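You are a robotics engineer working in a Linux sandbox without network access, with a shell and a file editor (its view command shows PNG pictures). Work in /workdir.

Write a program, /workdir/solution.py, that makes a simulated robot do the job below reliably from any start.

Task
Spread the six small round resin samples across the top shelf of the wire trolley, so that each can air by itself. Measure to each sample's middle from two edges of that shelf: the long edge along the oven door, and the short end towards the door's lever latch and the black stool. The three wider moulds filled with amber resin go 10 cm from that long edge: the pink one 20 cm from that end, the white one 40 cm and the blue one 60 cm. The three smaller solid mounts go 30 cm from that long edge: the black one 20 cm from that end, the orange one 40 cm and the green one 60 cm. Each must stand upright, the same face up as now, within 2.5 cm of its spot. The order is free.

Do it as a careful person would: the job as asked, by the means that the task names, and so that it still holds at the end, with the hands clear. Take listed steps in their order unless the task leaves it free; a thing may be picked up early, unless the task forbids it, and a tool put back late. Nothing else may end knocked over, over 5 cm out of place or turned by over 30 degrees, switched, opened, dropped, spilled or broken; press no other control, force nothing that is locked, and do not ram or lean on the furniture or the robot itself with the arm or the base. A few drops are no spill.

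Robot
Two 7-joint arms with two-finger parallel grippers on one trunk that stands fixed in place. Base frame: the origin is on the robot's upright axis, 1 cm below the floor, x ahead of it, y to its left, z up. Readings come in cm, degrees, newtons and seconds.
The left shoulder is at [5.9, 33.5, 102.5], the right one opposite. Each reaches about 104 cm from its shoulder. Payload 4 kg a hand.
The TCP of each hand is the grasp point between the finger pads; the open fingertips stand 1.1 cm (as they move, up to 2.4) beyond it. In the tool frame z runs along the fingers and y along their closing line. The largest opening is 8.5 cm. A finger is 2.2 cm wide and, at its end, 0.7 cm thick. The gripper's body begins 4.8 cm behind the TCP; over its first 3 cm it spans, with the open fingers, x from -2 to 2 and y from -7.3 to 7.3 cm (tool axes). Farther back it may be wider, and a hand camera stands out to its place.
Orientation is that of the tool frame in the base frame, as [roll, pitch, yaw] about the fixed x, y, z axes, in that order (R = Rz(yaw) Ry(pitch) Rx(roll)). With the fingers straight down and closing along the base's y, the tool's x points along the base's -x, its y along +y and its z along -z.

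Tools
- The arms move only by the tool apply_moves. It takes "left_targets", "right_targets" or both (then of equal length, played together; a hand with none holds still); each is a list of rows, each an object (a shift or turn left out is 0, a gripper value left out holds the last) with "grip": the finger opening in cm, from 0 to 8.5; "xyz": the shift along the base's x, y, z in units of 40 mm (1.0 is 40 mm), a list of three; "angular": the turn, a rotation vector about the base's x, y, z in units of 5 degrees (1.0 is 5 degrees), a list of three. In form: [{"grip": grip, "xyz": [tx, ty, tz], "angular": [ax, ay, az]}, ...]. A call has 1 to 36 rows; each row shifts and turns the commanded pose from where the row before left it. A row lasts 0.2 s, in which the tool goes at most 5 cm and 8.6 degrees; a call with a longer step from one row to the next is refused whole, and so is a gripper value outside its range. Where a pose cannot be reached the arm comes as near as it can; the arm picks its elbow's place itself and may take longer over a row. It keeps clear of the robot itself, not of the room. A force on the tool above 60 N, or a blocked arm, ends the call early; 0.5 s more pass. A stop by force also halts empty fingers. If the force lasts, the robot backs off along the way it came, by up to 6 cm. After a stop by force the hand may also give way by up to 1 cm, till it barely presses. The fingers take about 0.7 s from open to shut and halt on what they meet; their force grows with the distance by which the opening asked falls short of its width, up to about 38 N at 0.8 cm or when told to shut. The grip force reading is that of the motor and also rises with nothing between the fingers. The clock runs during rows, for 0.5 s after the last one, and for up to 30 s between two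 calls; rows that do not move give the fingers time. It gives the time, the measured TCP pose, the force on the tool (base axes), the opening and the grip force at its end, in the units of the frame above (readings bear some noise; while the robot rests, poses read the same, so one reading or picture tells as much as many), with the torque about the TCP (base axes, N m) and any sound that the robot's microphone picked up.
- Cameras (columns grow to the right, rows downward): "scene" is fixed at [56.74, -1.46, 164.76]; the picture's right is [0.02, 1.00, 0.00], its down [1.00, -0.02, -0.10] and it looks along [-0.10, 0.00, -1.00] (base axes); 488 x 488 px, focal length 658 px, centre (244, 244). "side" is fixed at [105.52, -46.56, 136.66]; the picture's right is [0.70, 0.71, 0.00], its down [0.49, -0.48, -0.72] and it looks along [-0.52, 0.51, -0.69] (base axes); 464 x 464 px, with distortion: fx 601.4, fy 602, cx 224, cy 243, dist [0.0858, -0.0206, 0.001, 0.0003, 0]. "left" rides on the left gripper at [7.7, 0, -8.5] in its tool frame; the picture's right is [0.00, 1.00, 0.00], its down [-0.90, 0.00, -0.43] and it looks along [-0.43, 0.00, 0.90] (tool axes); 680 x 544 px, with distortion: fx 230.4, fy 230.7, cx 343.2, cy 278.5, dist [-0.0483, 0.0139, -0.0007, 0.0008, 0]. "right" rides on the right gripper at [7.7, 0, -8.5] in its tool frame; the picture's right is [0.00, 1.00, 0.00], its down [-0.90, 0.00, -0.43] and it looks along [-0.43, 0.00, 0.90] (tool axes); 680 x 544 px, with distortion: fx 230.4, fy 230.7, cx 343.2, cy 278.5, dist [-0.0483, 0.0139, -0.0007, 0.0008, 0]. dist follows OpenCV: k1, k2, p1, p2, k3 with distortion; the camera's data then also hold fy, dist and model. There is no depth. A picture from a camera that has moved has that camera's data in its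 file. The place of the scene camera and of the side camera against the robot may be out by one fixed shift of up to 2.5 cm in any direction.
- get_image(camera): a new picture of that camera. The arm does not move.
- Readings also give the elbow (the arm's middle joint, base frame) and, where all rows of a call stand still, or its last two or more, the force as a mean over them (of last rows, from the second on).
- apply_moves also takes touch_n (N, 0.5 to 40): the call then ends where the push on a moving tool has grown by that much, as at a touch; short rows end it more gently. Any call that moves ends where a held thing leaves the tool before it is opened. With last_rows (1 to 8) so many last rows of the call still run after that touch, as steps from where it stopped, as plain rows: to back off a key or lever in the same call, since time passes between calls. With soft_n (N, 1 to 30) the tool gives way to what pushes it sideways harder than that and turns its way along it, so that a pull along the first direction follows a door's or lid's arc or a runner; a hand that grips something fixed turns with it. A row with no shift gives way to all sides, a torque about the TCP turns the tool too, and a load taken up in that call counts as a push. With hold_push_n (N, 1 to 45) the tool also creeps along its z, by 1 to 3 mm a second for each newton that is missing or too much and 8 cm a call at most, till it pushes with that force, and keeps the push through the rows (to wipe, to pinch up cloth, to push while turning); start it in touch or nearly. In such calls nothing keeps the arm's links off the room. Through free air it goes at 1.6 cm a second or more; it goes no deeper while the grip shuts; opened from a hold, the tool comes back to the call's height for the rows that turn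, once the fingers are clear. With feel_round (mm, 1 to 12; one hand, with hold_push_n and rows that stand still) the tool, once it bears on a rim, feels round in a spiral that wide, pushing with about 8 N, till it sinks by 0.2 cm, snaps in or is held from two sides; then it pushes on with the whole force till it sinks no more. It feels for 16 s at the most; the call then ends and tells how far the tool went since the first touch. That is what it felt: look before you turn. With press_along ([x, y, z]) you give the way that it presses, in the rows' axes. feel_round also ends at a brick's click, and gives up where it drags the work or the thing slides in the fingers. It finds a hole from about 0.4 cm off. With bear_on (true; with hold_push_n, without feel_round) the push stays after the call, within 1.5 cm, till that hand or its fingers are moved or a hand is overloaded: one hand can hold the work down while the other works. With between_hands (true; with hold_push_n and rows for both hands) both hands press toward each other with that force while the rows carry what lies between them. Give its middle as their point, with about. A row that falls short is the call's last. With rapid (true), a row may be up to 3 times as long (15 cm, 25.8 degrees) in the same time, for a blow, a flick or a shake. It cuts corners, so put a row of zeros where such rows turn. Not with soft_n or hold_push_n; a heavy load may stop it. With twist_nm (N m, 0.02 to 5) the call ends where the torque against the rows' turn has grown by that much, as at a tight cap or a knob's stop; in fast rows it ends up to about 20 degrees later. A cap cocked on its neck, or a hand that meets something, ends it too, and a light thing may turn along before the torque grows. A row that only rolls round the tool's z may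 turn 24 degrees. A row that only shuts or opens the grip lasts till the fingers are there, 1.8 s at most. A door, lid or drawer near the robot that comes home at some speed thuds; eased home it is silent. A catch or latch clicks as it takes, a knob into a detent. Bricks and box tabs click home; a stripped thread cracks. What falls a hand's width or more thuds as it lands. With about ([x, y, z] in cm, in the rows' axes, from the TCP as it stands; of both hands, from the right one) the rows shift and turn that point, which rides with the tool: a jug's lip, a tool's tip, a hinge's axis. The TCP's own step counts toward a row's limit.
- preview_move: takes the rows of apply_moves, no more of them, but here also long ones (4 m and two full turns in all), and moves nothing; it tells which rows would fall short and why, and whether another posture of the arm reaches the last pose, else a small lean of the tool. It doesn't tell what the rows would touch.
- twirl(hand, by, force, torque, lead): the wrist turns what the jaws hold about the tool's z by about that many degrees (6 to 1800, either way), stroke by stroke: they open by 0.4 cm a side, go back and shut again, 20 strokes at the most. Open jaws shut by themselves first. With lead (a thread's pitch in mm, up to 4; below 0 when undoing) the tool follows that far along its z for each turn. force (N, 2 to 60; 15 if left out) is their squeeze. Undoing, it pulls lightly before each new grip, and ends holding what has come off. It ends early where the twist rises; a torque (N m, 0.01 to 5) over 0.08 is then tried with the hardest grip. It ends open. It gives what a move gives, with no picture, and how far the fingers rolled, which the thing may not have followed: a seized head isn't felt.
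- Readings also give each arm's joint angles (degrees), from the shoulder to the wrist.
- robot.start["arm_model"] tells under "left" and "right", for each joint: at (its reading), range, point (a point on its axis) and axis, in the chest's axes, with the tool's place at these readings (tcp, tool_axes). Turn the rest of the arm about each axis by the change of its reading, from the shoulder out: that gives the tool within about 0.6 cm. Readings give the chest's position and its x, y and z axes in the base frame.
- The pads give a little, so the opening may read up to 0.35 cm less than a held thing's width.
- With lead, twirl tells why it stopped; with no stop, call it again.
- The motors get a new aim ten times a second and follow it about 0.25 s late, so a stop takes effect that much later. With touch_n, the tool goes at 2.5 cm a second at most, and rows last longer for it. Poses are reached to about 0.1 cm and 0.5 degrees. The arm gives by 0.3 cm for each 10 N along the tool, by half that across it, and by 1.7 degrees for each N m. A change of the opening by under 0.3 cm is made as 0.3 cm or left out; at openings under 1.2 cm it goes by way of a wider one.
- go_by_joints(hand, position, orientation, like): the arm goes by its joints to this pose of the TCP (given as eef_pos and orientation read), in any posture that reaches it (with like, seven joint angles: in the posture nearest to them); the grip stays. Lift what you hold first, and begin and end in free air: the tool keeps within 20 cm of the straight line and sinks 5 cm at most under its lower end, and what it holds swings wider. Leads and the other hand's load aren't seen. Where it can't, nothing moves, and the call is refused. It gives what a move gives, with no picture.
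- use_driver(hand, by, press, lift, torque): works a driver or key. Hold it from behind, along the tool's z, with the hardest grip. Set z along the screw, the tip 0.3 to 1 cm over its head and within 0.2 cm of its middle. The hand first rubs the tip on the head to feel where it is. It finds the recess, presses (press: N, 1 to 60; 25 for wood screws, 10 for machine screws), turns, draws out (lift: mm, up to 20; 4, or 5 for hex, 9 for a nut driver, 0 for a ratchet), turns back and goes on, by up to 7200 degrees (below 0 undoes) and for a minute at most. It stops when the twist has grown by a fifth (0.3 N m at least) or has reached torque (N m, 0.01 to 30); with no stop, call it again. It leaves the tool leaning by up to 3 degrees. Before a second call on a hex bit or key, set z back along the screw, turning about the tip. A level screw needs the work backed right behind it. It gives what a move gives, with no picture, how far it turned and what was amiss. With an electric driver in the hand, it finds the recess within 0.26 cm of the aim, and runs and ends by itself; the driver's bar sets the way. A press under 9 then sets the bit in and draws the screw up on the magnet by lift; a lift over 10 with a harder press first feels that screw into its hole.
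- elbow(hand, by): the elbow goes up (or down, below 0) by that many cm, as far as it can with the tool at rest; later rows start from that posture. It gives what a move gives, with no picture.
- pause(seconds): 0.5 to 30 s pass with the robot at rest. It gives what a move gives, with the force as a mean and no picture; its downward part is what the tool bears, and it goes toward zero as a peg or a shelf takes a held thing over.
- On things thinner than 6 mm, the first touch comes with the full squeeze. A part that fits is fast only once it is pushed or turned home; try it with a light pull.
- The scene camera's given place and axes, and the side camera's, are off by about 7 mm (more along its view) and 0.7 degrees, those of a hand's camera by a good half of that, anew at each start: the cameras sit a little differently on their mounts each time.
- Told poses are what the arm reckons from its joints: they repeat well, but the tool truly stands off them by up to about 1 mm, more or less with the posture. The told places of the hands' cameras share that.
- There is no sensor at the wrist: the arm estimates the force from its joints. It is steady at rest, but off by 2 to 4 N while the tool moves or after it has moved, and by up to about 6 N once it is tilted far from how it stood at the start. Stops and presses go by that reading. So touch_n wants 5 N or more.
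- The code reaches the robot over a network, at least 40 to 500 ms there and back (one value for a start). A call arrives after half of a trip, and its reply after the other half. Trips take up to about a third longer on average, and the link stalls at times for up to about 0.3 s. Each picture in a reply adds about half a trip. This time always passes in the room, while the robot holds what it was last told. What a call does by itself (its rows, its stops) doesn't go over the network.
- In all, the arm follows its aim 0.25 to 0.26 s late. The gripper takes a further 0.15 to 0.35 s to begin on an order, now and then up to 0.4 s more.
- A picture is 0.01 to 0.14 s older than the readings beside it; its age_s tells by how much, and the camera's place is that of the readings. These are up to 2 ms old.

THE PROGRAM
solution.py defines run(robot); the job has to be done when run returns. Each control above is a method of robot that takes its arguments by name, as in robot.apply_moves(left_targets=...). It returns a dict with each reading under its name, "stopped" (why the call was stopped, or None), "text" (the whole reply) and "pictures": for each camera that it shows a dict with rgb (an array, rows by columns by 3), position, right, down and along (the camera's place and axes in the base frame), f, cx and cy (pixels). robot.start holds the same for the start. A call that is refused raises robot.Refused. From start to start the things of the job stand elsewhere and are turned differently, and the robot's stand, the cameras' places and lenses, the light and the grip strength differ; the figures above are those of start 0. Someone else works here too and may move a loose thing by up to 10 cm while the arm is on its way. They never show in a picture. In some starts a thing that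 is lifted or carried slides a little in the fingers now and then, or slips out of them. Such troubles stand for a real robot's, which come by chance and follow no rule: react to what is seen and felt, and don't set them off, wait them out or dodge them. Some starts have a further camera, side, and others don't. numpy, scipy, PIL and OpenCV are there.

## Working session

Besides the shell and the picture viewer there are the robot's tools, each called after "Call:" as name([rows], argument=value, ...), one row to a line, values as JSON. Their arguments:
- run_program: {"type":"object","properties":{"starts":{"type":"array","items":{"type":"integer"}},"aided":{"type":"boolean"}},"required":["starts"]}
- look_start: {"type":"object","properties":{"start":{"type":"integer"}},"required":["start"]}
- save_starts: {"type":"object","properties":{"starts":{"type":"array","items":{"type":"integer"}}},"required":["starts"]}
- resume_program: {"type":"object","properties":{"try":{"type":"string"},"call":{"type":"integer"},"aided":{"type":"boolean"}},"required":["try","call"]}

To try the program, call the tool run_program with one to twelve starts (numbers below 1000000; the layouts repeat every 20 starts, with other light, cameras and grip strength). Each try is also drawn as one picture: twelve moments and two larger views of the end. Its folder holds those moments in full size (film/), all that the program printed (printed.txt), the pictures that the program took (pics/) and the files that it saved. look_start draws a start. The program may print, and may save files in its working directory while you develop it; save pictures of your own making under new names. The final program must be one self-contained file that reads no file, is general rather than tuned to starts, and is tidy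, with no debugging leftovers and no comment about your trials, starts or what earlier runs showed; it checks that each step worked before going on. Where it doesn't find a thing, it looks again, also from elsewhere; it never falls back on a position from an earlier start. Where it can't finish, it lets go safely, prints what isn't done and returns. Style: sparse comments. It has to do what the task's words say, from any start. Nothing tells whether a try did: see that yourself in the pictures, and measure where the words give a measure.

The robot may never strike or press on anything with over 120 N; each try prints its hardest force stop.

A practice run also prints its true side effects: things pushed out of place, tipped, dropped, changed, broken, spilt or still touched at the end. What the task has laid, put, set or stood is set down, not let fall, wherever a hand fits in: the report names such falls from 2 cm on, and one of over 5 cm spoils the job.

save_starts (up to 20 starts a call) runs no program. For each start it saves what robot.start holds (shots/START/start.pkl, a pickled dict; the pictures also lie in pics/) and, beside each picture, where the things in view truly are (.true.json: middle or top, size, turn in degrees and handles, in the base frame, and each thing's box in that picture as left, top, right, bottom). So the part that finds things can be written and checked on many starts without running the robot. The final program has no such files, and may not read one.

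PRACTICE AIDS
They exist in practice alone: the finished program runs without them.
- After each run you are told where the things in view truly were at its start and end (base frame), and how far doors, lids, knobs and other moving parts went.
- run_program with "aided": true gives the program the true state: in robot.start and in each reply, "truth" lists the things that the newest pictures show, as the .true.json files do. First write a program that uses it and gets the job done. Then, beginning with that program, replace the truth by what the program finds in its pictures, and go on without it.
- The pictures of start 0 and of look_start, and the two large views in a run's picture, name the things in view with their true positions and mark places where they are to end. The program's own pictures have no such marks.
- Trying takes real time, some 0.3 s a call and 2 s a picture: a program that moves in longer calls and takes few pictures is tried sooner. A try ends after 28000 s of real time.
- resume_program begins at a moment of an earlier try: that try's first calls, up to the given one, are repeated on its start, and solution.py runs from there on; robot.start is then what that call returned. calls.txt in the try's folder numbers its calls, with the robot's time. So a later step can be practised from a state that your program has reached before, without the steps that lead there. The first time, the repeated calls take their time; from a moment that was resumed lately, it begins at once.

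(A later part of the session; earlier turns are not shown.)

```bash
cd /workdir && wc -l dev/core.py dev/wrap.py && cat dev/core.py
```

```text
  691 dev/core.py
   35 dev/wrap.py
  726 total
"""Spreads the six resin samples over the top shelf of the wire trolley. Lengths in cm, angles in degrees."""
from collections import namedtuple
from functools import cached_property

import cv2
import numpy as np
from scipy import ndimage
from scipy.spatial.transform import Rotation

UP = np.array([0.0, 0.0, 1.0])
SIDE = {"left": 1, "right": -1}
SHOULDER = np.array([5.9, 33.5, 102.5])
HAND_LENGTH, WRIST_REACH = 31.0, (29.0, 70.8)
REST_POSTURE = [-50, 28, -42, 100, 21, 60, 135]

# Shelf frame: u runs across the shelf to the oven door, v along it away from the latch and the stool.
HALF_U, HALF_V, CROSS_V, PITCH = 19.9, 38.4, 12.8, 2.412
HANDLE_U, HANDLE_V, HANDLE_TOP, HANDLE_RADIUS = 21.3, 39.0, 20.0, 1.3
# Each rod: the axis it lies across, its place on that axis, height, radius and weight in a fit.
RODS = ([(0, (k - 7.5) * PITCH, -0.15, 0.13, 1.0) for k in range(16)]
        + [(0, s * HALF_U, -0.3, 0.28, 3.0) for s in (-1, 1)]
        + [(1, s * v, -0.5, 0.25, 3.0) for s in (-1, 1) for v in (HALF_V, CROSS_V)])
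OFFSETS = np.arange(-1.8, 1.81, 0.04)

# Distances from the long edge at the door and from the short end at the latch.
SPOTS = {"pink": (10, 20), "white": (10, 40), "blue": (10, 60),
         "black": (30, 20), "orange": (30, 40), "green": (30, 60)}
MOULDS = ("pink", "white", "blue")
# Hue, its spread and the least saturation.
COLOURS = {"amber": (49, 11, 0.32), "orange": (20, 10, 0.36), "pink": (348, 16, 0.18),
           "blue": (220, 25, 0.3), "green": (138, 28, 0.15), "red": (0, 7, 0.45)}

HIGH, HOVER, POISED, LIFT, TIP_CLEARANCE = 31.0, 9.0, 3.2, 1.5, 0.35
NEAR_ENOUGH = 1.2

Transfer = namedtuple("Transfer", "cost name hand lean pick_yaw pick_gap target drop_yaw drop_gap")


class Setback(Exception):
    """A step did not work out."""


def turn(axes, degrees):
    return Rotation.from_euler(axes, degrees, degrees=True).as_matrix()


def tool_axes(yaw, lean=0.0):
    return turn("z", yaw) @ turn("y", -lean) @ np.diag([-1.0, 1.0, -1.0])


def ramp(value, none, full):
    return np.clip((value - none) / (full - none), 0, 1)


def circle(count):
    angles = np.arange(count) * 2 * np.pi / count
    return np.stack([np.cos(angles), np.sin(angles), np.zeros(count)], 1)


def grid(span, step):
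    ticks = [np.arange(-(s // step), s // step + 1) * step for s in span]
    return np.stack(np.meshgrid(*ticks), -1).reshape(-1, len(span))


def length(vectors):
    return np.linalg.norm(vectors, axis=-1)


def size(name):
    return (2.08, 2.6) if name in MOULDS else (1.57, 1.75)


def squeeze(name):
    return 3.3 if name in MOULDS else 2.5


def fingertip(gap):
    """How far the fingertips stand beyond the TCP at this opening."""
    return 2.4 - 1.3 * ((gap - 1) / 7.5) ** 2


def goal(name):
    """The sample's spot, eased to the nearest place where it bridges two wires."""
    from_edge, from_end = SPOTS[name]
    return np.array([round((HALF_U - from_edge) / PITCH) * PITCH, from_end - HALF_V])


class Shelf:
    def __init__(self, centre, yaw):
        self.centre, self.yaw, self.axes = np.array(centre, float), yaw, turn("z", yaw)

    def to_base(self, u, v, h=0.0):
        return self.centre + np.stack(np.broadcast_arrays(u, v, h), -1) @ self.axes.T

    def from_base(self, points):
        return (points - self.centre) @ self.axes


class View:
    """A hand camera's picture; mounting is that camera's error (shift and turn), shared by its views."""

    def __init__(self, picture, hand, reading, mounting, white=None):
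        self.hand, self.mounting = hand, mounting
        self.rgb = np.asarray(picture["rgb"], np.float32)
        self.told_place = np.array(picture["position"], float)
        self.told_axes = np.array([picture[k] for k in ("right", "down", "along")], float).T
        self.focal = np.array([picture["f"], picture.get("fy", picture["f"])])
        self.middle = np.array([picture["cx"], picture["cy"]])
        self.dist = picture.get("dist", np.zeros(5))
        self.grey = np.log(self.rgb.mean(2) + 20)
        self.free = self._free_of_gripper(reading)
        self.white = self._floor_colour() if white is None else white

    @property
    def place(self):
        return self.told_place + self.told_axes @ self.mounting[:3]

    @property
    def axes(self):
        return self.told_axes @ Rotation.from_rotvec(self.mounting[3:], degrees=True).as_matrix()

    def project(self, points):
        d = (points - self.place) @ self.axes
        depth = np.maximum(d[..., 2], 0.3 * np.hypot(d[..., 0], d[..., 1]) + 1e-6)
        x, y = d[..., 0] / depth, d[..., 1] / depth
        k1, k2, p1, p2, k3 = self.dist
        r = x * x + y * y
        gain = 1 + r * (k1 + r * (k2 + r * k3))
        bent = [x * gain + 2 * p1 * x * y + p2 * (r + 2 * x * x),
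                y * gain + 2 * p2 * x * y + p1 * (r + 2 * y * y)]
        return np.stack(bent, -1) * self.focal + self.middle

    def read(self, layer, points):
        """The layer's values at a table of points; zero outside the picture."""
        return cv2.remap(layer, self.project(points).astype(np.float32), None, cv2.INTER_LINEAR)

    @cached_property
    def layers(self):
        smooth = cv2.GaussianBlur(self.rgb / self.white, (0, 0), 0.7)
        hue, saturation, value = cv2.split(cv2.cvtColor(smooth, cv2.COLOR_RGB2HSV))
        saturation = saturation * np.minimum(value / 0.3, 1)
        layers = {name: ramp(np.abs((hue - middle + 180) % 360 - 180), spread + 7, spread)
                  * ramp(saturation, 0.7 * least, 1.3 * least)
                  for name, (middle, spread, least) in COLOURS.items()}
        layers["black"] = np.log(0.95 / np.clip(value, 0.15, 0.95)) / 0.55 * ramp(saturation, 0.4, 0.2)
        layers["white"] = ramp(saturation, 0.25, 0.15) * ramp(value, 0.35, 0.55) * (1 - layers["pink"])
        return layers

    def _free_of_gripper(self, reading):
        tcp = np.array(reading[self.hand + "_eef_pos"])
        tool = turn("xyz", reading[self.hand + "_orientation"])
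        half = reading[self.hand + "_finger_gap"] / 2
        tip = fingertip(2 * half)
        finger = [(1.2, half, tip + 0.2), (1.2, half + 1, tip + 0.2), (1.4, half, -2.5), (1.4, half + 2, -2.5)]
        link = [(2, half, tip - 4), (2, half + 3, tip - 4), (2, 0.3, -8), (2, 6, -8)]
        palm = [(3.2, 0, -6), (3.2, 3.2, -6), (4, 0, -9), (4, 4, -9)]
        free = np.ones(self.grey.shape, np.float32)
        for part in (finger, link, palm):
            for side in (-1, 1):
                corners = np.array([(s * x, side * y, z) for x, y, z in part for s in (-1, 1)])
                pixels = self.project(tcp + corners @ tool.T).round().astype(np.int32)
                cv2.fillConvexPoly(free, cv2.convexHull(pixels), 0)
        return free

    def _floor_colour(self):
        x, y = np.meshgrid(np.arange(25.0, 75), np.arange(-60.0, 70))
        floor = np.stack([x, y, np.ones_like(x)], -1)
        colours = self.read(self.rgb, floor)[self.read(self.free, floor) > 0.99]
        brightness = colours.sum(1)
        low, high = np.percentile(brightness, [50, 85])
        return colours[(brightness >= low) & (brightness <= high)].mean(0)


def wire_direction(views, height):
    x, y = np.meshgrid(np.arange(20, 100, 0.15), np.arange(-60, 70, 0.15), indexing="ij")
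    points = np.stack([x, y, np.full_like(x, height)], -1)
    bins = np.arange(-35, 35.1, 0.25)
    votes = np.zeros(len(bins) - 1)
    for view in views:
        flat = cv2.GaussianBlur(view.read(view.grey, points), (0, 0), 1.0)
        valid = cv2.erode(view.read(view.free, points), np.ones((25, 25))) > 0.99
        gx, gy = cv2.Scharr(flat, -1, 0, 1), cv2.Scharr(flat, -1, 1, 0)
        a, b = (cv2.GaussianBlur(t, (0, 0), 6)[valid] for t in (gx * gx - gy * gy, 2 * gx * gy))
        votes += np.histogram(np.degrees(np.arctan2(b, a)) / 2, bins, weights=np.hypot(a, b) ** 0.5)[0]
    return bins[ndimage.gaussian_filter1d(votes, 4).argmax()] + 0.125


def rod_map(flat, valid, axis, radius, step):
    """How well a whole rod centred at each cell matches a picture laid flat on the shelf's plane."""
    smooth = ndimage.uniform_filter1d(flat, 13, axis=1 - axis)
    slope = np.abs(ndimage.gaussian_filter1d(smooth, 0.7, axis=axis, order=1))
    half = int(round(np.hypot(radius, 0.16) / step))
    ridge = np.tanh(np.sqrt(np.roll(slope, half, axis) * np.roll(slope, -half, axis)) / 0.07)
    ridge = (ridge - ndimage.uniform_filter1d(ridge, 17, axis=axis)) * valid
    ridge = ndimage.gaussian_filter1d(ridge, 1.0, axis=axis)
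    return ndimage.uniform_filter1d(ridge, int(2 * (HALF_V, HALF_U)[axis] / step), axis=1 - axis, mode="constant")


def search_shelf(views):
    """Slides the pattern of rods over all places and heights in front of the robot."""
    step, heights = 0.15, np.arange(54.5, 63, 0.5)
    frame = Shelf((60, 5, 0), wire_direction(views, heights.mean()))
    u, v = np.meshgrid(np.arange(-50, 50, step), np.arange(-75, 75, step), indexing="ij")
    inner = np.ix_(np.abs(u[:, 0]) < 28, np.abs(v[0]) < 35)
    scores = np.zeros((len(views), len(heights)) + u[inner].shape, np.float32)
    for k, height in enumerate(heights):
        points = frame.to_base(u, v, height - 0.3)
        for score, view in zip(scores, views):
            flat, free = cv2.split(view.read(np.dstack([view.grey, view.free]), points))
            valid = cv2.erode(free, np.ones((15, 15))) > 0.99
            maps = {kind: rod_map(flat, valid, *kind, step) for kind in {(rod[0], rod[3]) for rod in RODS}}
            for axis, place, _, radius, weight in RODS:
                score[k] += weight * np.roll(maps[axis, radius], -round(place / step), axis)[inner]
    total = ndimage.gaussian_filter(ndimage.maximum_filter(scores, (1, 3, 7, 7)).sum(0), (0.7, 1.5, 1.5))
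    k, i, j = np.unravel_index(total.argmax(), total.shape)
    return Shelf(frame.to_base(u[inner][i, j], v[inner][i, j], heights[k]), frame.yaw)


def rod_evidence(view, shelf):
    """For each short piece of rod in view: how rod-like the picture is at each sideways offset."""
    pieces = np.array([[(place, along)[axis], (along, place)[axis], height, axis, radius, weight]
                       for axis, place, height, radius, weight in RODS
                       for along in np.linspace(-1, 1, (16, 9)[axis]) * ((HALF_V, HALF_U)[axis] - 3.5)])
    middles = shelf.to_base(*pieces[:, :3].T)
    along = shelf.axes.T[1 - pieces[:, 3].astype(int)]
    across = np.cross(along, middles - view.place)
    pixels = length(across) / view.focal[0]
    across /= length(across)[:, None]
    points = (middles[:, None, None] + OFFSETS[:, None, None] * across[:, None, None]
              + np.linspace(-2, 2, 9)[:, None] * along[:, None, None])
    values = view.read(np.dstack([view.grey, view.free]), points.reshape(len(pieces), -1, 3))
    grey, free = np.moveaxis(values.reshape(points.shape[:3] + (2,)), -1, 0)
    seen = free[:, np.abs(OFFSETS) < 1].min((1, 2)) > 0.99
    slopes = np.abs(ndimage.gaussian_filter1d(grey, 0.8, axis=1, order=1)).mean(2) / (OFFSETS[1] - OFFSETS[0])
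    response = np.zeros(slopes.shape)
    for k in np.flatnonzero(seen):
        half, level = np.hypot(pieces[k, 4], 0.8 * pixels[k]), grey[k].mean(1)
        edges = [np.interp(OFFSETS + s * half, OFFSETS, slopes[k]) * pixels[k] for s in (-1, 1)]
        sides = [np.interp(OFFSETS + s * (half + 1.2 * pixels[k]), OFFSETS, level) - level for s in (-1, 1)]
        response[k] = np.sqrt(edges[0] * edges[1]) + 0.5 * np.sqrt(np.maximum(sides[0] * sides[1], 0))
    response /= response.mean(1, keepdims=True) + 0.03
    return pieces[seen], middles[seen], across[seen], response[seen]


def fit_shelf(views, shelf, calibrate=False):
    """Pulls the rods onto the pictures; calibrate also fits the shelf's height and the cameras' mountings."""
    mountings = {view.hand: view.mounting for view in views if calibrate}
    spread = np.array([10, 10, 10 if calibrate else 1e-4, 10] + [0.3, 0.3, 0.4, 0.35, 0.35, 0.35] * len(mountings))
    for width in (0.6, 0.4, 0.25, 0.15, 0.1):
        slopes, responses, weights = [], [], []
        for view in views:
            pieces, middles, across, response = rod_evidence(view, shelf)
            camera = np.hstack([across @ view.axes, np.radians(np.cross(middles - view.place, across) @ view.axes)])
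            slopes.append(np.hstack([across, np.radians(np.cross(middles - shelf.centre, across)[:, 2:])]
                                    + [-camera * (hand == view.hand) for hand in mountings]))
            responses.append(response)
            weights.append(pieces[:, 5])
        slope, strength, weight = np.vstack(slopes), np.vstack(responses) ** 3, np.concatenate(weights)
        now = np.concatenate([np.zeros(4), *mountings.values()])
        change = np.zeros(len(now))
        for _ in range(12):
            pull = strength * np.exp(-0.5 * ((OFFSETS - (slope @ change)[:, None]) / width) ** 2)
            mass = pull.sum(1) + 1e-9
            trust = 10 * weight * mass / (mass + 100 * width)
            change = np.linalg.solve(slope.T @ (slope * trust[:, None]) + np.diag(spread ** -2),
                                     slope.T @ (trust * (pull @ OFFSETS) / mass) - now / spread ** 2)
        shelf = Shelf(shelf.centre + change[:3], shelf.yaw + change[3])
        for mounting, part in zip(mountings.values(), change[4:].reshape(-1, 6)):
            mounting += part
    return shelf


def rod_contrast(views, shelf):
    """How well the wires, the long rails and the short rods show where expected; chance gives under 1."""
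    evidence = [rod_evidence(view, shelf) for view in views]
    pieces = np.vstack([e[0] for e in evidence])
    contrast = np.vstack([e[-1] for e in evidence])[:, np.abs(OFFSETS) < 0.07].mean(1)
    wire, short = pieces[:, 5] == 1, pieces[:, 3] == 1
    return [contrast[kind].sum() / max(kind.sum(), 1) for kind in (wire, ~wire & ~short, short)]


def settle_shelf(views, shelf, calibrate=False):
    """The wires repeat, so the rails must tell the right fit from those a wire or two beside it."""
    shelf = fit_shelf(views, shelf, calibrate)
    fits = [fit_shelf(views, Shelf(shelf.to_base(k * PITCH, 0), shelf.yaw)) for k in range(-2, 3)]
    return fit_shelf(views, max(fits, key=lambda fit: sum(rod_contrast(views, fit))), calibrate)


def likeness(view, name, feet, margin, count):
    """For a sample standing at each of feet: the match of its outline and top face, and the share in view."""
    radius, height = size(name)
    ring, feet = circle(count), feet[:, None]
    facing = (((view.place - feet) * ring).sum(2) > radius)[..., None]

    def outline(colour, near, far):
        edge = feet + np.where(facing, near[0] * ring + near[1] * UP, far[0] * ring + far[1] * UP)
        layer = np.dstack([view.layers[colour], view.free])
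        inside, outside = view.read(layer, edge - margin * ring), view.read(layer, edge + margin * ring)
        seen = inside[..., 1] * outside[..., 1]
        step = (np.clip(inside[..., 0] - outside[..., 0], -1, 1) * seen).sum(1)
< truncated lines 305-398 >
...r": (spin / count / 5).tolist()}] * count
            place, axes = next_place, next_axes
        self.parked.discard(hand)
        for k in range(0, len(rows), 36):
            self.reading = self.robot.apply_moves(**{hand + "_targets": rows[k:k + 36]}, **options)
            if self.reading["stopped"]:
                return self.reading["stopped"]
        return None

    def move(self, hand, poses, step=3.0, within=0.7, **options):
        stopped = self.glide(hand, poses, step, **options)
        if stopped or length(self.pose(hand)[0] - poses[-1][0]) > within:
            raise Setback(f"the {hand} hand did not get there: {stopped or 'it fell short'}")

    def grip(self, hand, gap):
        if abs(self.gap(hand) - gap) > 0.25:
            self.reading = self.robot.apply_moves(**{hand + "_targets": [{"grip": float(gap)}]})

    def rise(self, hand, height):
        place, axes = self.pose(hand)
        lift = self.shelf.centre[2] + height - place[2]
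        if lift > 0.5:
            self.move(hand, [(place + lift * UP, axes)], step=min(max(lift / 5, 1), 3), within=3)

    def gateway(self, place):
        """A point above the handles from which this place on the shelf is reached in a straight line."""
        u, v, _ = self.shelf.from_base(place)
        return self.shelf.to_base(min(u, (u - 10) / 2), np.clip(v, -24, 24), HIGH)

    def park(self, hand):
        if hand in self.parked:
            return
        self.rise(hand, HOVER)
        place, axes = self.pose(hand)
        if self.shelf.from_base(place)[2] < HANDLE_TOP - 3:
            self.glide(hand, [(self.gateway(place), axes)])
        self.rise(hand, HIGH)
        rest = np.array([45, 50 * SIDE[hand], self.shelf.centre[2] + HIGH + 3])
        axes = tool_axes(45 * SIDE[hand])
        angles = Rotation.from_matrix(axes).as_euler("xyz", degrees=True)
        try:
            self.reading = self.robot.go_by_joints(hand=hand, position=rest.tolist(),
                                                   orientation=angles.tolist(), like=REST_POSTURE)
        except self.robot.Refused:
            self.glide(hand, [(rest, axes)])
        if length(self.pose(hand)[0] - rest) > 3:
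            raise Setback(f"the {hand} hand did not get out of the way")
        self.parked.add(hand)

    def travel(self, hand, place, axes):
        for other in SIDE:
            if other != hand:
                self.park(other)
        self.rise(hand, HOVER)
        from_above = self.shelf.from_base(self.pose(hand)[0])[2] > HANDLE_TOP > self.shelf.from_base(place)[2]
        self.move(hand, [(self.gateway(place), axes)] * int(from_above) + [(place, axes)])

    def bearing(self, hand, place):
        return np.degrees(np.arctan2(place[1] - SIDE[hand] * SHOULDER[1], place[0] - SHOULDER[0]))

    def reaches(self, hand, place, axes):
        wrist = place - HAND_LENGTH * axes[:, 2]
        return WRIST_REACH[0] < length(wrist - SHOULDER * (1, SIDE[hand], 1)) < WRIST_REACH[1]

    def look(self, hand):
        picture = self.robot.get_image(camera=hand)["pictures"][hand]
        view = View(picture, hand, self.reading, self.mountings[hand], self.whites.get(hand))
        self.whites[hand] = view.white
        return view

    def look_from(self, hand, u, v, height, swing, lean):
        """A picture from over the hand's half of the shelf, or from as near to there as the arm reaches."""
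        for back in (0, 3, -3, 6, -6, 9, 12, 15):
            place = self.shelf.to_base(u - back, SIDE[hand] * v, height)
            axes = tool_axes(self.bearing(hand, place) + SIDE[hand] * swing, lean)
            if self.reaches(hand, place, axes) and hand_room(self.shelf, place, axes, 8.5, []) > 2:
                self.travel(hand, place, axes)
                return [self.look(hand)]
        return []

    def survey(self, attempt):
        """Measures the shelf, the cameras' mountings and everything on the shelf from several sides."""
        du, dv = [(0, 0), (4, -6), (-5, 3), (0, -11)][attempt % 4]
        views = []
        for hand in sorted(SIDE, key=lambda hand: hand in self.parked):
            own = self.look_from(hand, du - 4, dv + 17, HIGH, 20, 0)
            if not own:
                raise Setback(f"the {hand} hand cannot get over the shelf")
            shelf = settle_shelf(own, self.shelf, calibrate=True)
            if min(rod_contrast(own, shelf)) < 1.4:
                self.mountings[hand][:] = 0
                shelf = settle_shelf(own, search_shelf(own), calibrate=True)
            if min(rod_contrast(own, shelf)) < 1.2:
                raise Setback("the top shelf was not recognised")
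            self.shelf = shelf
            for vantage in ((du, dv + 19, 18, 55, 20), (du - 5, dv + 14, 15, 105, -20)):
                own += self.look_from(hand, *vantage)
                self.shelf = fit_shelf(own, self.shelf, calibrate=True)
            views += own
        self.shelf = settle_shelf(views, self.shelf, calibrate=True)
        found = {name: locate(views, self.shelf, name) for name in SPOTS}
        self.places = {name: place for name, (place, score) in found.items() if score > 0.25}
        self.drive = find_drive(views, self.shelf, self.places.values())

    def spot(self, hand, name, follow_shelf=False):
        """Looks at the sample from close by and notes its place; gives how far off the old one that is."""
        view, expected = self.look(hand), self.shelf.to_base(*self.places[name])
        if follow_shelf:
            shelf = fit_shelf([view], self.shelf)
            if rod_contrast([view], shelf)[0] < 1.2:
                raise Setback("the shelf is not where it was")
            self.shelf = shelf
        place, score = locate([view], self.shelf, name, self.places[name], (2, 2))
        if score < 0.65:
            place, score = locate([view], self.shelf, name, self.places[name], (13, 13))
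        if score < 0.5:
            raise Setback(f"the {name} sample was not seen standing where expected")
        self.places[name] = place
        return self.shelf.to_base(*place) - expected

    def obstacles(self, name):
        return ([(*place, *size(other)) for other, place in self.places.items() if other != name]
                + [(*place, 1.5, 1.0) for place in self.drive])

    def grasp_pose(self, name, place, yaw, lean):
        axes = tool_axes(yaw, lean)
        radius, height = size(name)
        overlap = (height - TIP_CLEARANCE) / 2
        tips = TIP_CLEARANCE + 1.1 * abs(axes[2, 0])
        contact = self.shelf.to_base(*place, tips - overlap * axes[2, 2])
        return contact - (fingertip(2 * radius) - overlap) * axes[:, 2], axes

    def best_grasp(self, name, hand, place, lean, gaps):
        """The cheapest (cost, yaw, opening) that reaches the place with room for the hand, or None."""
        options, obstacles = [], self.obstacles(name)
        for swing in range(20, 171, 15):
            yaw = self.bearing(hand, self.shelf.to_base(*place)) + SIDE[hand] * swing
            tcp, axes = self.grasp_pose(name, place, yaw, lean)
            if self.reaches(hand, tcp, axes):
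                shut = hand_room(self.shelf, tcp, axes, 2 * size(name)[0], obstacles)
                for rank, gap in enumerate(gaps):
                    room = min(shut, hand_room(self.shelf, tcp, axes, gap, obstacles))
                    if room > 0.1:
                        options.append((swing / 10 + 4 * rank + 20 * max(1.2 - room, 0), yaw, gap))
        return min(options, default=None)

    def plan(self, name, start, target):
        width, plans = 2 * size(name)[0], []
        for hand in SIDE:
            for lean in (0, 10, 18, 25, 30, 35, -15, -30):
                pick = self.best_grasp(name, hand, start, lean, (8.5, width + 2.4, width + 1.2))
                drop = pick and self.best_grasp(name, hand, target, lean, (width + 2, width + 1))
                if drop:
                    cost = pick[0] + drop[0] + lean ** 2 / 10 + 15 * (hand in self.parked)
                    plans.append(Transfer(cost, name, hand, lean, *pick[1:], target, *drop[1:]))
        return min(plans, key=lambda plan: plan.cost, default=None)

    def next_transfer(self, names):
        """A move straight to a spot if there is one, else to a free place from which it can go on."""
        def is_free(name, place, room):
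            return all(length(place - (u, v)) > size(name)[0] + r + room for u, v, r, _ in self.obstacles(name))

        def effort(plan):
            return plan.cost + carry_route(plan.name, self.places[plan.name], plan.target, self.obstacles(plan.name))[2]

        free = [name for name in names if is_free(name, goal(name), 0.8)]
        direct = [plan for name in free if (plan := self.plan(name, self.places[name], goal(name)))]
        if direct:
            return min(direct, key=effort)
        in_the_way = [name for name in names if any(length(self.places[name] - goal(other)) < 5.5
                                                    for other in names if other != name)]
        for name in free + in_the_way:
            start, relays = self.places[name], []
            for stop in grid((12, 24), 4.0):
                if is_free(name, stop, 3) and all(length(stop - goal(other)) > 6 for other in SPOTS):
                    first = self.plan(name, start, stop)
                    second = first and self.plan(name, stop, goal(name))
                    if second:
                        relays.append((effort(first) + second.cost + length(stop - goal(name)), first))
            if relays:
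                return min(relays, key=lambda relay: relay[0])[1]
        return None

    def holds(self, hand, name):
        return squeeze(name) + 0.2 < self.gap(hand) < 2 * size(name)[0] + 0.4

    def close_in(self, plan):
        """Lowers the open fingers round the sample, looking on the way; False if it has moved meanwhile."""
        name, hand = plan.name, plan.hand

        def pose(above):
            tcp, axes = self.grasp_pose(name, self.places[name], plan.pick_yaw, plan.lean)
            return tcp + above * UP, axes

        self.travel(hand, *pose(HOVER - 2))
        self.grip(hand, plan.pick_gap)
        if length(self.spot(hand, name, follow_shelf=True)) > 0.8:
            return False
        drawn_back = fingertip(2 * size(name)[0]) - fingertip(plan.pick_gap)
        self.move(hand, [pose(POISED - TIP_CLEARANCE - 0.8 * drawn_back)], step=1.0)
        if length(self.spot(hand, name)) > 0.8:
            return False
        touched = self.glide(hand, [pose(0)], step=0.25, touch_n=6)
        if touched and self.pose(hand)[0][2] > pose(0)[0][2] + 0.2:
            return False
        return length(self.spot(hand, name)) < 0.5

    def set_down(self, hand, lowest, gap):
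        """Lowers the hand until the shelf bears the sample, lets go and draws back."""
        for _ in range(2):
            place, axes = self.pose(hand)
            if place[2] > lowest + 0.4:
                self.glide(hand, [(np.append(place[:2], lowest - 0.2), axes)], step=0.13, touch_n=5)
        self.grip(hand, gap)
        self.rise(hand, HOVER)

    def transfer(self, plan):
        name, hand = plan.name, plan.hand
        if not self.close_in(plan):
            print(f"The {name} sample is not between the fingers; aiming again.")
            return
        start, start_axes = self.pose(hand)
        end, end_axes = self.grasp_pose(name, plan.target, plan.drop_yaw, plan.lean)
        corner, lift, _ = carry_route(name, self.places[name], plan.target, self.obstacles(name))
        middle, middle_axes = self.grasp_pose(name, corner, (plan.pick_yaw + plan.drop_yaw) / 2, plan.lean)
        if not self.reaches(hand, middle, middle_axes):
            middle, lift = (start + end) / 2, POISED
        legs = [(0.5, [(start + lift * UP, start_axes)]),
                (2.0, [(middle + lift * UP, middle_axes), (end + lift * UP, end_axes)])]
        self.grip(hand, squeeze(name))
        in_hand = (self.shelf.to_base(*self.places[name]) - start) @ start_axes
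        try:
            for step, poses in legs:
                if not self.holds(hand, name) or self.glide(hand, poses, step):
                    print(f"The {name} sample was not carried all the way; looking for it again.")
                    break
        finally:
            place, axes = self.pose(hand)
            self.places[name] = self.shelf.from_base(place + axes @ in_hand)[:2]
            self.set_down(hand, start[2] if self.holds(hand, name) else place[2], plan.drop_gap)
        self.spot(hand, name, follow_shelf=True)

    def left_to_do(self):
        return [name for name in SPOTS if name not in self.places or length(self.places[name] - goal(name)) > NEAR_ENOUGH]

    def confirm(self):
        """Measures the shelf and the samples once more from above."""
        views = []
        for hand in sorted(SIDE, key=lambda hand: hand in self.parked):
            views += self.look_from(hand, -6, 6, HIGH - 7, 20, 15) + self.look_from(hand, -4, 17, HIGH, 20, 0)
        self.shelf = settle_shelf(views, self.shelf)
        if min(rod_contrast(views, self.shelf)) < 1.2:
            raise Setback("the shelf is not where it was")
        for name in SPOTS:
            self.places[name], score = locate(views, self.shelf, name, goal(name), (12, 12))
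            if score < 0.25:
                del self.places[name]
                raise Setback(f"the {name} sample was not seen at its spot")

    def work(self):
        views = [View(self.reading["pictures"][hand], hand, self.reading, self.mountings[hand]) for hand in SIDE]
        self.shelf = search_shelf(views)
        surveys, stale = 0, True
        for _ in range(50):
            try:
                if stale:
                    if surveys == 8:
                        return
                    surveys += 1
                    for hand in SIDE:
                        self.park(hand)
                    self.survey(surveys - 1)
                    stale = False
                if not self.left_to_do():
                    self.confirm()
                    if not self.left_to_do():
                        return
                plan = self.next_transfer([name for name in self.left_to_do() if name in self.places])
                if plan is None:
                    raise Setback("not found or out of reach: " + ", ".join(self.left_to_do()))
                self.transfer(plan)
            except (Setback, self.robot.Refused) as trouble:
                print(f"Looking again: {trouble}.")
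                stale = True


def run(robot):
    job = Job(robot)
    job.work()
    for hand in SIDE:
        try:
            job.park(hand)
        except (Setback, robot.Refused) as trouble:
            print(f"Not done: {trouble}.")
    for name in job.left_to_do():
        print(f"Not done: the {name} sample was not seen standing at its spot.")
    if not job.left_to_do():
        print("All six samples stand at their spots.")
```

```bash
cd /workdir && cat dev/wrap.py dev/common.py dev/mont.py; ls runs dev
```

```text
# ---- development wrapper ----
_run = run
def run(robot):
    import pickle, time, traceback
    log = []
    state = {}
    def wrap(obj, name, show):
        f = getattr(obj, name) if not isinstance(obj, dict) else obj[name]
        f = getattr(f, 'orig', f)
        def g(*a, **k):
            r = f(*a, **k); show(r, *a, **k); return r
        g.orig = f
        if isinstance(obj, dict): obj[name] = g
        else: setattr(obj, name, g)
    G = globals()
    wrap(G, 'locate', lambda r, views, shelf, name, *a, **k: print('   locate', name, len(views), r[0].round(2), '%.2f' % r[1]))
    def shl(r, views, *a, **k): print('   settle', len(views), r.centre.round(2), round(r.yaw, 2), np.round(rod_contrast(views, r), 2), views[0].mounting.round(2), views[-1].mounting.round(2))
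    wrap(G, 'settle_shelf', shl)
    def gl(r, self, hand, poses, *a, **k):
        d = self.reading; p = self.pose(hand)[0]
        print('   glide', hand, 't', d['t'], self.shelf.from_base(p).round(2), 'err %.2f' % length(p - poses[-1][0]), 'F', d[hand + '_force'], 'gap', d[hand + '_finger_gap'], d[hand + '_finger_force'], 'j', np.round(d[hand + '_joint angles']).astype(int).tolist(), 'ez', d[hand + '_elbow'][2], ('STOP ' + r[:110]) if r else '')
    wrap(Job, 'glide', gl)
    def lk(r, self, hand):
        log.append(dict(hand=hand, reading={k: v for k, v in self.reading.items() if k not in ('pictures', 'text', 'arm_model')}, shelf=(self.shelf.centre, self.shelf.yaw), mounting=r.mounting.copy(), white=r.white, places=dict(self.places)))
        state['job'] = self
        print('   look', len(log) - 1, hand)
    wrap(Job, 'look', lk)
    wrap(Job, 'next_transfer', lambda r, self, *a: print('PLAN', r and [np.round(x, 1).tolist() if not isinstance(x, str) else x for x in r], 'shelf', self.shelf.centre.round(2), round(self.shelf.yaw, 2), 'drive', len(self.drive)))
    try:
        _run(robot)
    finally:
        pickle.dump(log, open('log.pkl', 'wb'))
        print(' ' * 2500)
import pickle,json,glob,numpy as np,cv2
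LOC={'white':(-10,11.5),'pink':(10,11.5),'blue':(10,-8.5),'black':(0,10),'orange':(0,-3),'green':(0,-12)}
def load(s): return pickle.load(open(f'/workdir/shots/{s}/start.pkl','rb'))
def things(s):
    th={}
    for f in glob.glob(f'/workdir/shots/{s}/pics/*.true.json'):
        for t in json.load(open(f))['things']:
            th[(t['name'],tuple(t.get('centre',t.get('top',[0]))))]=t
    return list(th.values())
def truth(s):
    th=things(s)
    sh=[t for t in th if 'top shelf' in t['name']][0]
    a=np.radians(sh['yaw']);R=np.array([[np.cos(a),np.sin(a)],[-np.sin(a),np.cos(a)]])
    A=[];B=[];pos={}
    for t in th:
        if 'resin' in t['name']:
            l=R@(np.array(t['centre'][:2])-sh['top'][:2])
            n=min(LOC,key=lambda k:np.hypot(*(l-LOC[k])))
            A.append(LOC[n]);B.append(t['centre'][:2]);pos[n]=np.array(t['centre'])
    A.append((0,0));B.append(sh['top'][:2])
    A=np.array(A,float);B=np.array(B)
    a0=A-A.mean(0);b0=B-B.mean(0)
    yaw=np.arctan2((a0[:,0]*b0[:,1]-a0[:,1]*b0[:,0]).sum(),(a0*b0).sum())
    R=np.array([[np.cos(yaw),-np.sin(yaw)],[np.sin(yaw),np.cos(yaw)]])
    c=B.mean(0)-R@A.mean(0)
    return np.array([c[0],c[1],sh['top'][2],yaw]),pos
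def project(p,P):
    d=np.asarray(P,float)-p['position']
    x=d@p['right'];y=d@p['down'];z=d@p['along']
    z=np.maximum(z,1e-3);x=x/z;y=y/z
    if 'dist' in p:
        k1,k2,p1,p2,k3=p['dist'];r=x*x+y*y;g=1+k1*r+k2*r*r+k3*r**3
        x,y=x*g+2*p1*x*y+p2*(r+2*x*x),y*g+p1*(r+2*y*y)+2*p2*x*y
    return np.stack([p['cx']+p['f']*x,p['cy']+p.get('fy',p['f'])*y],-1)
def rect(p,sh,res=0.08,dz=0,U=26,V=46):
    u,v=np.meshgrid(np.arange(-U,U,res),np.arange(-V,V,res),indexing='ij')
    c,s=np.cos(sh[3]),np.sin(sh[3])
    P=np.stack([sh[0]+c*u-s*v,sh[1]+s*u+c*v,np.full_like(u,sh[2]+dz)],-1)
    q=project(p,P).astype(np.float32)
    im=cv2.remap(p['rgb'],q[...,0],q[...,1],cv2.INTER_LINEAR)
    m=(q[...,0]>0)&(q[...,1]>0)&(q[...,0]<p['rgb'].shape[1]-1)&(q[...,1]<p['rgb'].shape[0]-1)
    return im,m
import pickle,numpy as np,cv2,sys
def mont(ims,n):
    h=max(i.shape[0] for i in ims);w=max(i.shape[1] for i in ims)
    out=np.zeros((h*((len(ims)+n-1)//n),w*n,3),np.uint8)
    for k,i in enumerate(ims): out[(k//n)*h:(k//n)*h+i.shape[0],(k%n)*w:(k%n)*w+i.shape[1]]=i
    return out
if __name__=='__main__':
    for cam in ['scene','side','left','right']:
        ims=[]
        for s in range(20):
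            d=pickle.load(open(f'shots/{s}/start.pkl','rb'))
            im=np.ascontiguousarray(d['pictures'][cam]['rgb'][:,:,::-1]).copy()
            cv2.putText(im,str(s),(5,25),0,0.9,(0,255,255),2)
            ims.append(im)
        if cam in('scene','side'):
            cv2.imwrite(f'dev/m_{cam}0.png',mont(ims[:12],4));cv2.imwrite(f'dev/m_{cam}1.png',mont(ims[12:],4))
        else:
            for k in range(0,20,9): cv2.imwrite(f'dev/m_{cam}{k//9}.png',mont(ims[k:k+9],3))
dev:
a.txt
avg.png
avg.py
b.txt
cal0.pkl
cal11.pkl
cal14.pkl
cal16.pkl
cal2.pkl
cal7.pkl
common.py
core.py
m_left0.png
m_left1.png
m_left2.png
m_right0.png
m_right1.png
m_right2.png
m_scene0.png
m_scene1.png
m_side0.png
m_side1.png
mont.py
r.png
st0.pkl
st1.pkl
st10.pkl
st11.pkl
st12.pkl
st13.pkl
st14.pkl
st15.pkl
st16.pkl
st17.pkl
st18.pkl
st19.pkl
st2.pkl
st20.pkl
st21.pkl
st22.pkl
st23.pkl
st24.pkl
st25.pkl
st26.pkl
st27.pkl
st28.pkl
st29.pkl
st3.pkl
st30.pkl
st31.pkl
st32.pkl
st33.pkl
st34.pkl
st35.pkl
st36.pkl
st37.pkl
st38.pkl
st39.pkl
st4.pkl
st40.pkl
st41.pkl
st42.pkl
st43.pkl
st44.pkl
st45.pkl
st46.pkl
st47.pkl
st48.pkl
st49.pkl
st5.pkl
st50.pkl
st51.pkl
st52.pkl
st53.pkl
st54.pkl
st55.pkl
st56.pkl
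st57.pkl
st58.pkl
st59.pkl
st6.pkl
st7.pkl
st8.pkl
st9.pkl
t.png
t1.py
t10.py
t2.py
t3.py
t4.py
t5.py
t6.py
t7.py
t8.py
t9.py
tab.py
vis.py
wrap.py

runs:
002_start0
003_start0
003_start11
003_start14
003_start16
003_start2
003_start7
```

```bash
cd /workdir && sed -n 290,402p dev/core.py
```

```text
    """For a sample standing at each of feet: the match of its outline and top face, and the share in view."""
    radius, height = size(name)
    ring, feet = circle(count), feet[:, None]
    facing = (((view.place - feet) * ring).sum(2) > radius)[..., None]

    def outline(colour, near, far):
        edge = feet + np.where(facing, near[0] * ring + near[1] * UP, far[0] * ring + far[1] * UP)
        layer = np.dstack([view.layers[colour], view.free])
        inside, outside = view.read(layer, edge - margin * ring), view.read(layer, edge + margin * ring)
        seen = inside[..., 1] * outside[..., 1]
        step = (np.clip(inside[..., 0] - outside[..., 0], -1, 1) * seen).sum(1)
        return np.maximum(step, 0) / np.maximum(seen.sum(1), 0.6 * count), seen.mean(1)

    rim = view.read(view.layers[name], feet + (radius - 0.2) * ring + height * UP)
    if name in MOULDS:
        resin, seen = outline("amber", (1.65, height), (1.58, 2.0))
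        if name == "white":
            return resin * ramp(rim.mean(1), 0.3, 0.8), ramp(resin, 0, 0.5), seen
        return outline(name, (radius, 0), (radius, height))[0], ramp(resin, 0, 0.5), seen
    body, seen = outline(name, (radius, 0.05), (radius, height))
    top = view.read(view.layers[name], feet + np.vstack([0.4 * circle(6), 0.7 * circle(12)]) + height * UP)
    mark = np.median(rim, axis=1) - np.quantile(top, 0.7 if name == "black" else 0.1, axis=1)
    return body * ramp(np.quantile(rim, 0.25, axis=1), -0.3, 0.7), ramp(mark, 0.1, 0.6), seen


def locate(views, shelf, name, around=(0, 0), span=(HALF_U, HALF_V)):
    """The sample's likeliest place on the shelf, and a score for it from 0 to 1."""
    def scores(places, margin, count):
        feet = shelf.to_base(*places.T)
        body, face, seen = np.moveaxis([likeness(view, name, feet, margin, count) for view in views], 1, 0)
        weight = ramp(seen, 0.4, 0.7) * [ramp(length(feet - view.place), 90, 35) for view in views]
        votes = (np.sqrt(body * (0.3 + 0.7 * face)) * weight).sum(0)
        return (votes / np.maximum(weight.sum(0), min(len(views), 1.2))) ** 2

    places = around + grid(span, 0.4)
    rough = scores(places, 0.3, 12)
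    found = []
    for _ in range(4):
        peak = places[rough.argmax()]
        rough[length(places - peak) < 1.2] = -1
        close = peak + grid((0.55, 0.55), 0.06)
        fine = scores(close, 0.2, 32)
        found.append((close[fine >= fine.max() - 0.01].mean(0), fine.max()))
    return max(found, key=lambda result: result[1])


def find_drive(views, shelf, samples):
    """Places on the shelf that the red flash drive covers."""
    places = grid((HALF_U, HALF_V), 0.5)
    points = shelf.to_base(*places.T, 0.7)[None]
    red, seen = sum(view.read(np.dstack([view.layers["red"] * view.free, view.free]), points)[0] for view in views).T
    places = places[red > np.maximum(0.6 * seen, 1.1)]
    return [place for place in places if all(length(place - other) > 3 for other in samples)]


def hand_room(shelf, tcp, axes, gap, obstacles):
    """The least distance from the hand to the trolley's handles and to upright cylinders (u, v, radius, height)."""
    tip = fingertip(gap)
    half = [(0.6, gap / 2 + 0.4, tip - 0.5, 0.6), (-0.6, gap / 2 + 0.4, tip - 0.5, 0.6),
            (0, gap / 2 + 0.6, tip - 2, 1.2), (0, gap / 2 + 1, tip - 4, 1.8), (0, 5, -6, 2.7),
            (7.7, 0, -10, 3.3), (6, 2.5, -17, 3.2)] + [(0, 0, -z, 5) for z in range(10, 36, 4)]
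    balls = np.array([(x, side * y, z, radius) for x, y, z, radius in half for side in (-1, 1)])
    u, v, h = shelf.from_base(tcp + balls[:, :3] @ axes.T).T
    in_plane = np.where(h > HANDLE_TOP, h - HANDLE_TOP, np.minimum(HANDLE_TOP - h, np.abs(HANDLE_U - np.abs(u))))
    room = np.hypot(HANDLE_V - np.abs(v), in_plane) - HANDLE_RADIUS - 0.7
    for ou, ov, radius, height in obstacles:
        beside = np.maximum(np.hypot(u - ou, v - ov) - radius, 0)
        room = np.minimum(room, np.hypot(beside, np.maximum(h - height, 0)))
    return (room - balls[:, 3]).min()


def carry_route(name, start, end, obstacles):
    """A corner to carry the sample by and the lift: low and round the other things, else just over them."""
    corners = np.vstack([(start + end) / 2, grid((14, 28), 1.5)])
    share = np.linspace(0, 1, 30)[:, None, None]
    ways = np.vstack([start + share * (corners - start), corners + share * (end - corners)])
    room = np.full(len(corners), 3.0)
    for u, v, radius, _ in obstacles:
        room = np.minimum(room, length(ways - (u, v)).min(0) - radius - size(name)[0] - 1.3)
    cost = length(corners - start) + length(end - corners) + 8 * (3 - room)
    best = cost.argmin()
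    return corners[best], LIFT if room[best] > 0.7 else POISED, cost[best]


class Job:
    def __init__(self, robot):
        self.robot, self.reading = robot, robot.start
        self.mountings = {hand: np.zeros(6) for hand in SIDE}
        self.whites, self.places, self.drive = {}, {}, []
        self.shelf, self.parked = None, set()

    def pose(self, hand):
        return np.array(self.reading[hand + "_eef_pos"]), turn("xyz", self.reading[hand + "_orientation"])

    def gap(self, hand):
        return self.reading[hand + "_finger_gap"]

    def glide(self, hand, poses, step=3.0, **options):
        """Moves through the poses in straight lines; gives the reason if it was stopped."""
        rows = []
        place, axes = self.pose(hand)
        for next_place, next_axes in poses:
            shift, spin = next_place - place, Rotation.from_matrix(next_axes @ axes.T).as_rotvec(degrees=True)
            count = int(max(length(shift) / step, length(spin) / 7)) + 1
            rows += [{"xyz": (shift / count / 4).tolist(), "angular": (spin / count / 5).tolist()}] * count
            place, axes = next_place, next_axes
        self.parked.discard(hand)
        for k in range(0, len(rows), 36):
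            self.reading = self.robot.apply_moves(**{hand + "_targets": rows[k:k + 36]}, **options)
            if self.reading["stopped"]:
                return self.reading["stopped"]
        return None
```

Call:
run_program(starts=[0,11])

```text
start 0: the program ran to its end; ended at 228 s after 112 calls; force stops 0; side effects: none; picture: runs/006_start0/film.png
truly, at the start (base frame, cm): filled resin mould middle [69.1, 3.6, 60.8], turned 4.0 degrees; wire trolley top shelf top [59.2, -7.9, 59.5], turned 0.0 degrees; filled resin mould middle [49.1, 3.5, 60.8], turned 4.0 degrees; filled resin mould middle [69.2, -16.4, 60.8], turned 4.0 degrees; resin mount middle [59.1, 2.1, 60.4], turned 4.0 degrees; resin mount middle [59.2, -10.9, 60.4], turned 4.0 degrees; resin mount middle [59.2, -19.9, 60.4], turned 4.0 degrees; flash drive middle [59.4, -38.9, 59.9], turned 4.0 degrees
truly, at the end (base frame, cm): filled resin mould middle [68.9, -26.4, 60.8], turned -15.0 degrees; wire trolley top shelf top [59.2, -7.9, 59.5], turned 0.0 degrees; filled resin mould middle [68.8, -6.3, 60.8], turned -14.0 degrees; filled resin mould middle [68.6, 13.6, 60.8], turned 18.0 degrees; resin mount middle [49.7, -26.4, 60.4], turned -20.0 degrees; resin mount middle [49.4, -6.5, 60.4], turned 12.0 degrees; resin mount middle [49.4, 13.4, 60.4], turned 36.0 degrees; flash drive middle [59.4, -38.9, 59.9], turned 4.0 degrees
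truly, parts that move: bake oven door latch turns from 0 (shut) to 90 (open) degrees: 0 at the start, 0 to 0 on the way, 0 at the end; bake oven door turns from 0 (shut) to 100 (open) degrees: 0 at the start, 0 to 0 on the way, 0 at the end

start 11: the program ran to its end; ended at 247 s after 112 calls; force stops 0; side effects: none; picture: runs/006_start11/film.png
truly, at the start (base frame, cm): filled resin mould middle [66.2, 36.1, 58.8], turned 5.0 degrees; wire trolley top shelf top [56.5, 24.3, 57.5], turned 2.0 degrees; filled resin mould middle [46.2, 35.5, 58.8], turned 5.0 degrees; filled resin mould middle [66.8, 16.1, 58.8], turned 5.0 degrees; resin mount middle [56.3, 34.3, 58.4], turned 5.0 degrees; resin mount middle [56.6, 21.3, 58.4], turned 5.0 degrees; resin mount middle [56.9, 12.3, 58.4], turned 5.0 degrees; flash drive middle [57.4, -6.7, 58.0], turned 5.0 degrees
truly, at the end (base frame, cm): filled resin mould middle [66.6, 6.1, 58.8], turned -22.0 degrees; wire trolley top shelf top [56.5, 24.3, 57.5], turned 2.0 degrees; filled resin mould middle [66.2, 26.2, 58.8], turned -5.0 degrees; filled resin mould middle [65.5, 46.2, 58.8], turned 32.0 degrees; resin mount middle [47.6, 5.5, 58.4], turned -30.0 degrees; resin mount middle [46.9, 25.9, 58.4], turned 13.0 degrees; resin mount middle [46.3, 45.7, 58.4], turned 44.0 degrees
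truly, parts that move: bake oven door turns from 0 (shut) to 100 (open) degrees: 0 at the start, 0 to 0 on the way, 0 at the end
```

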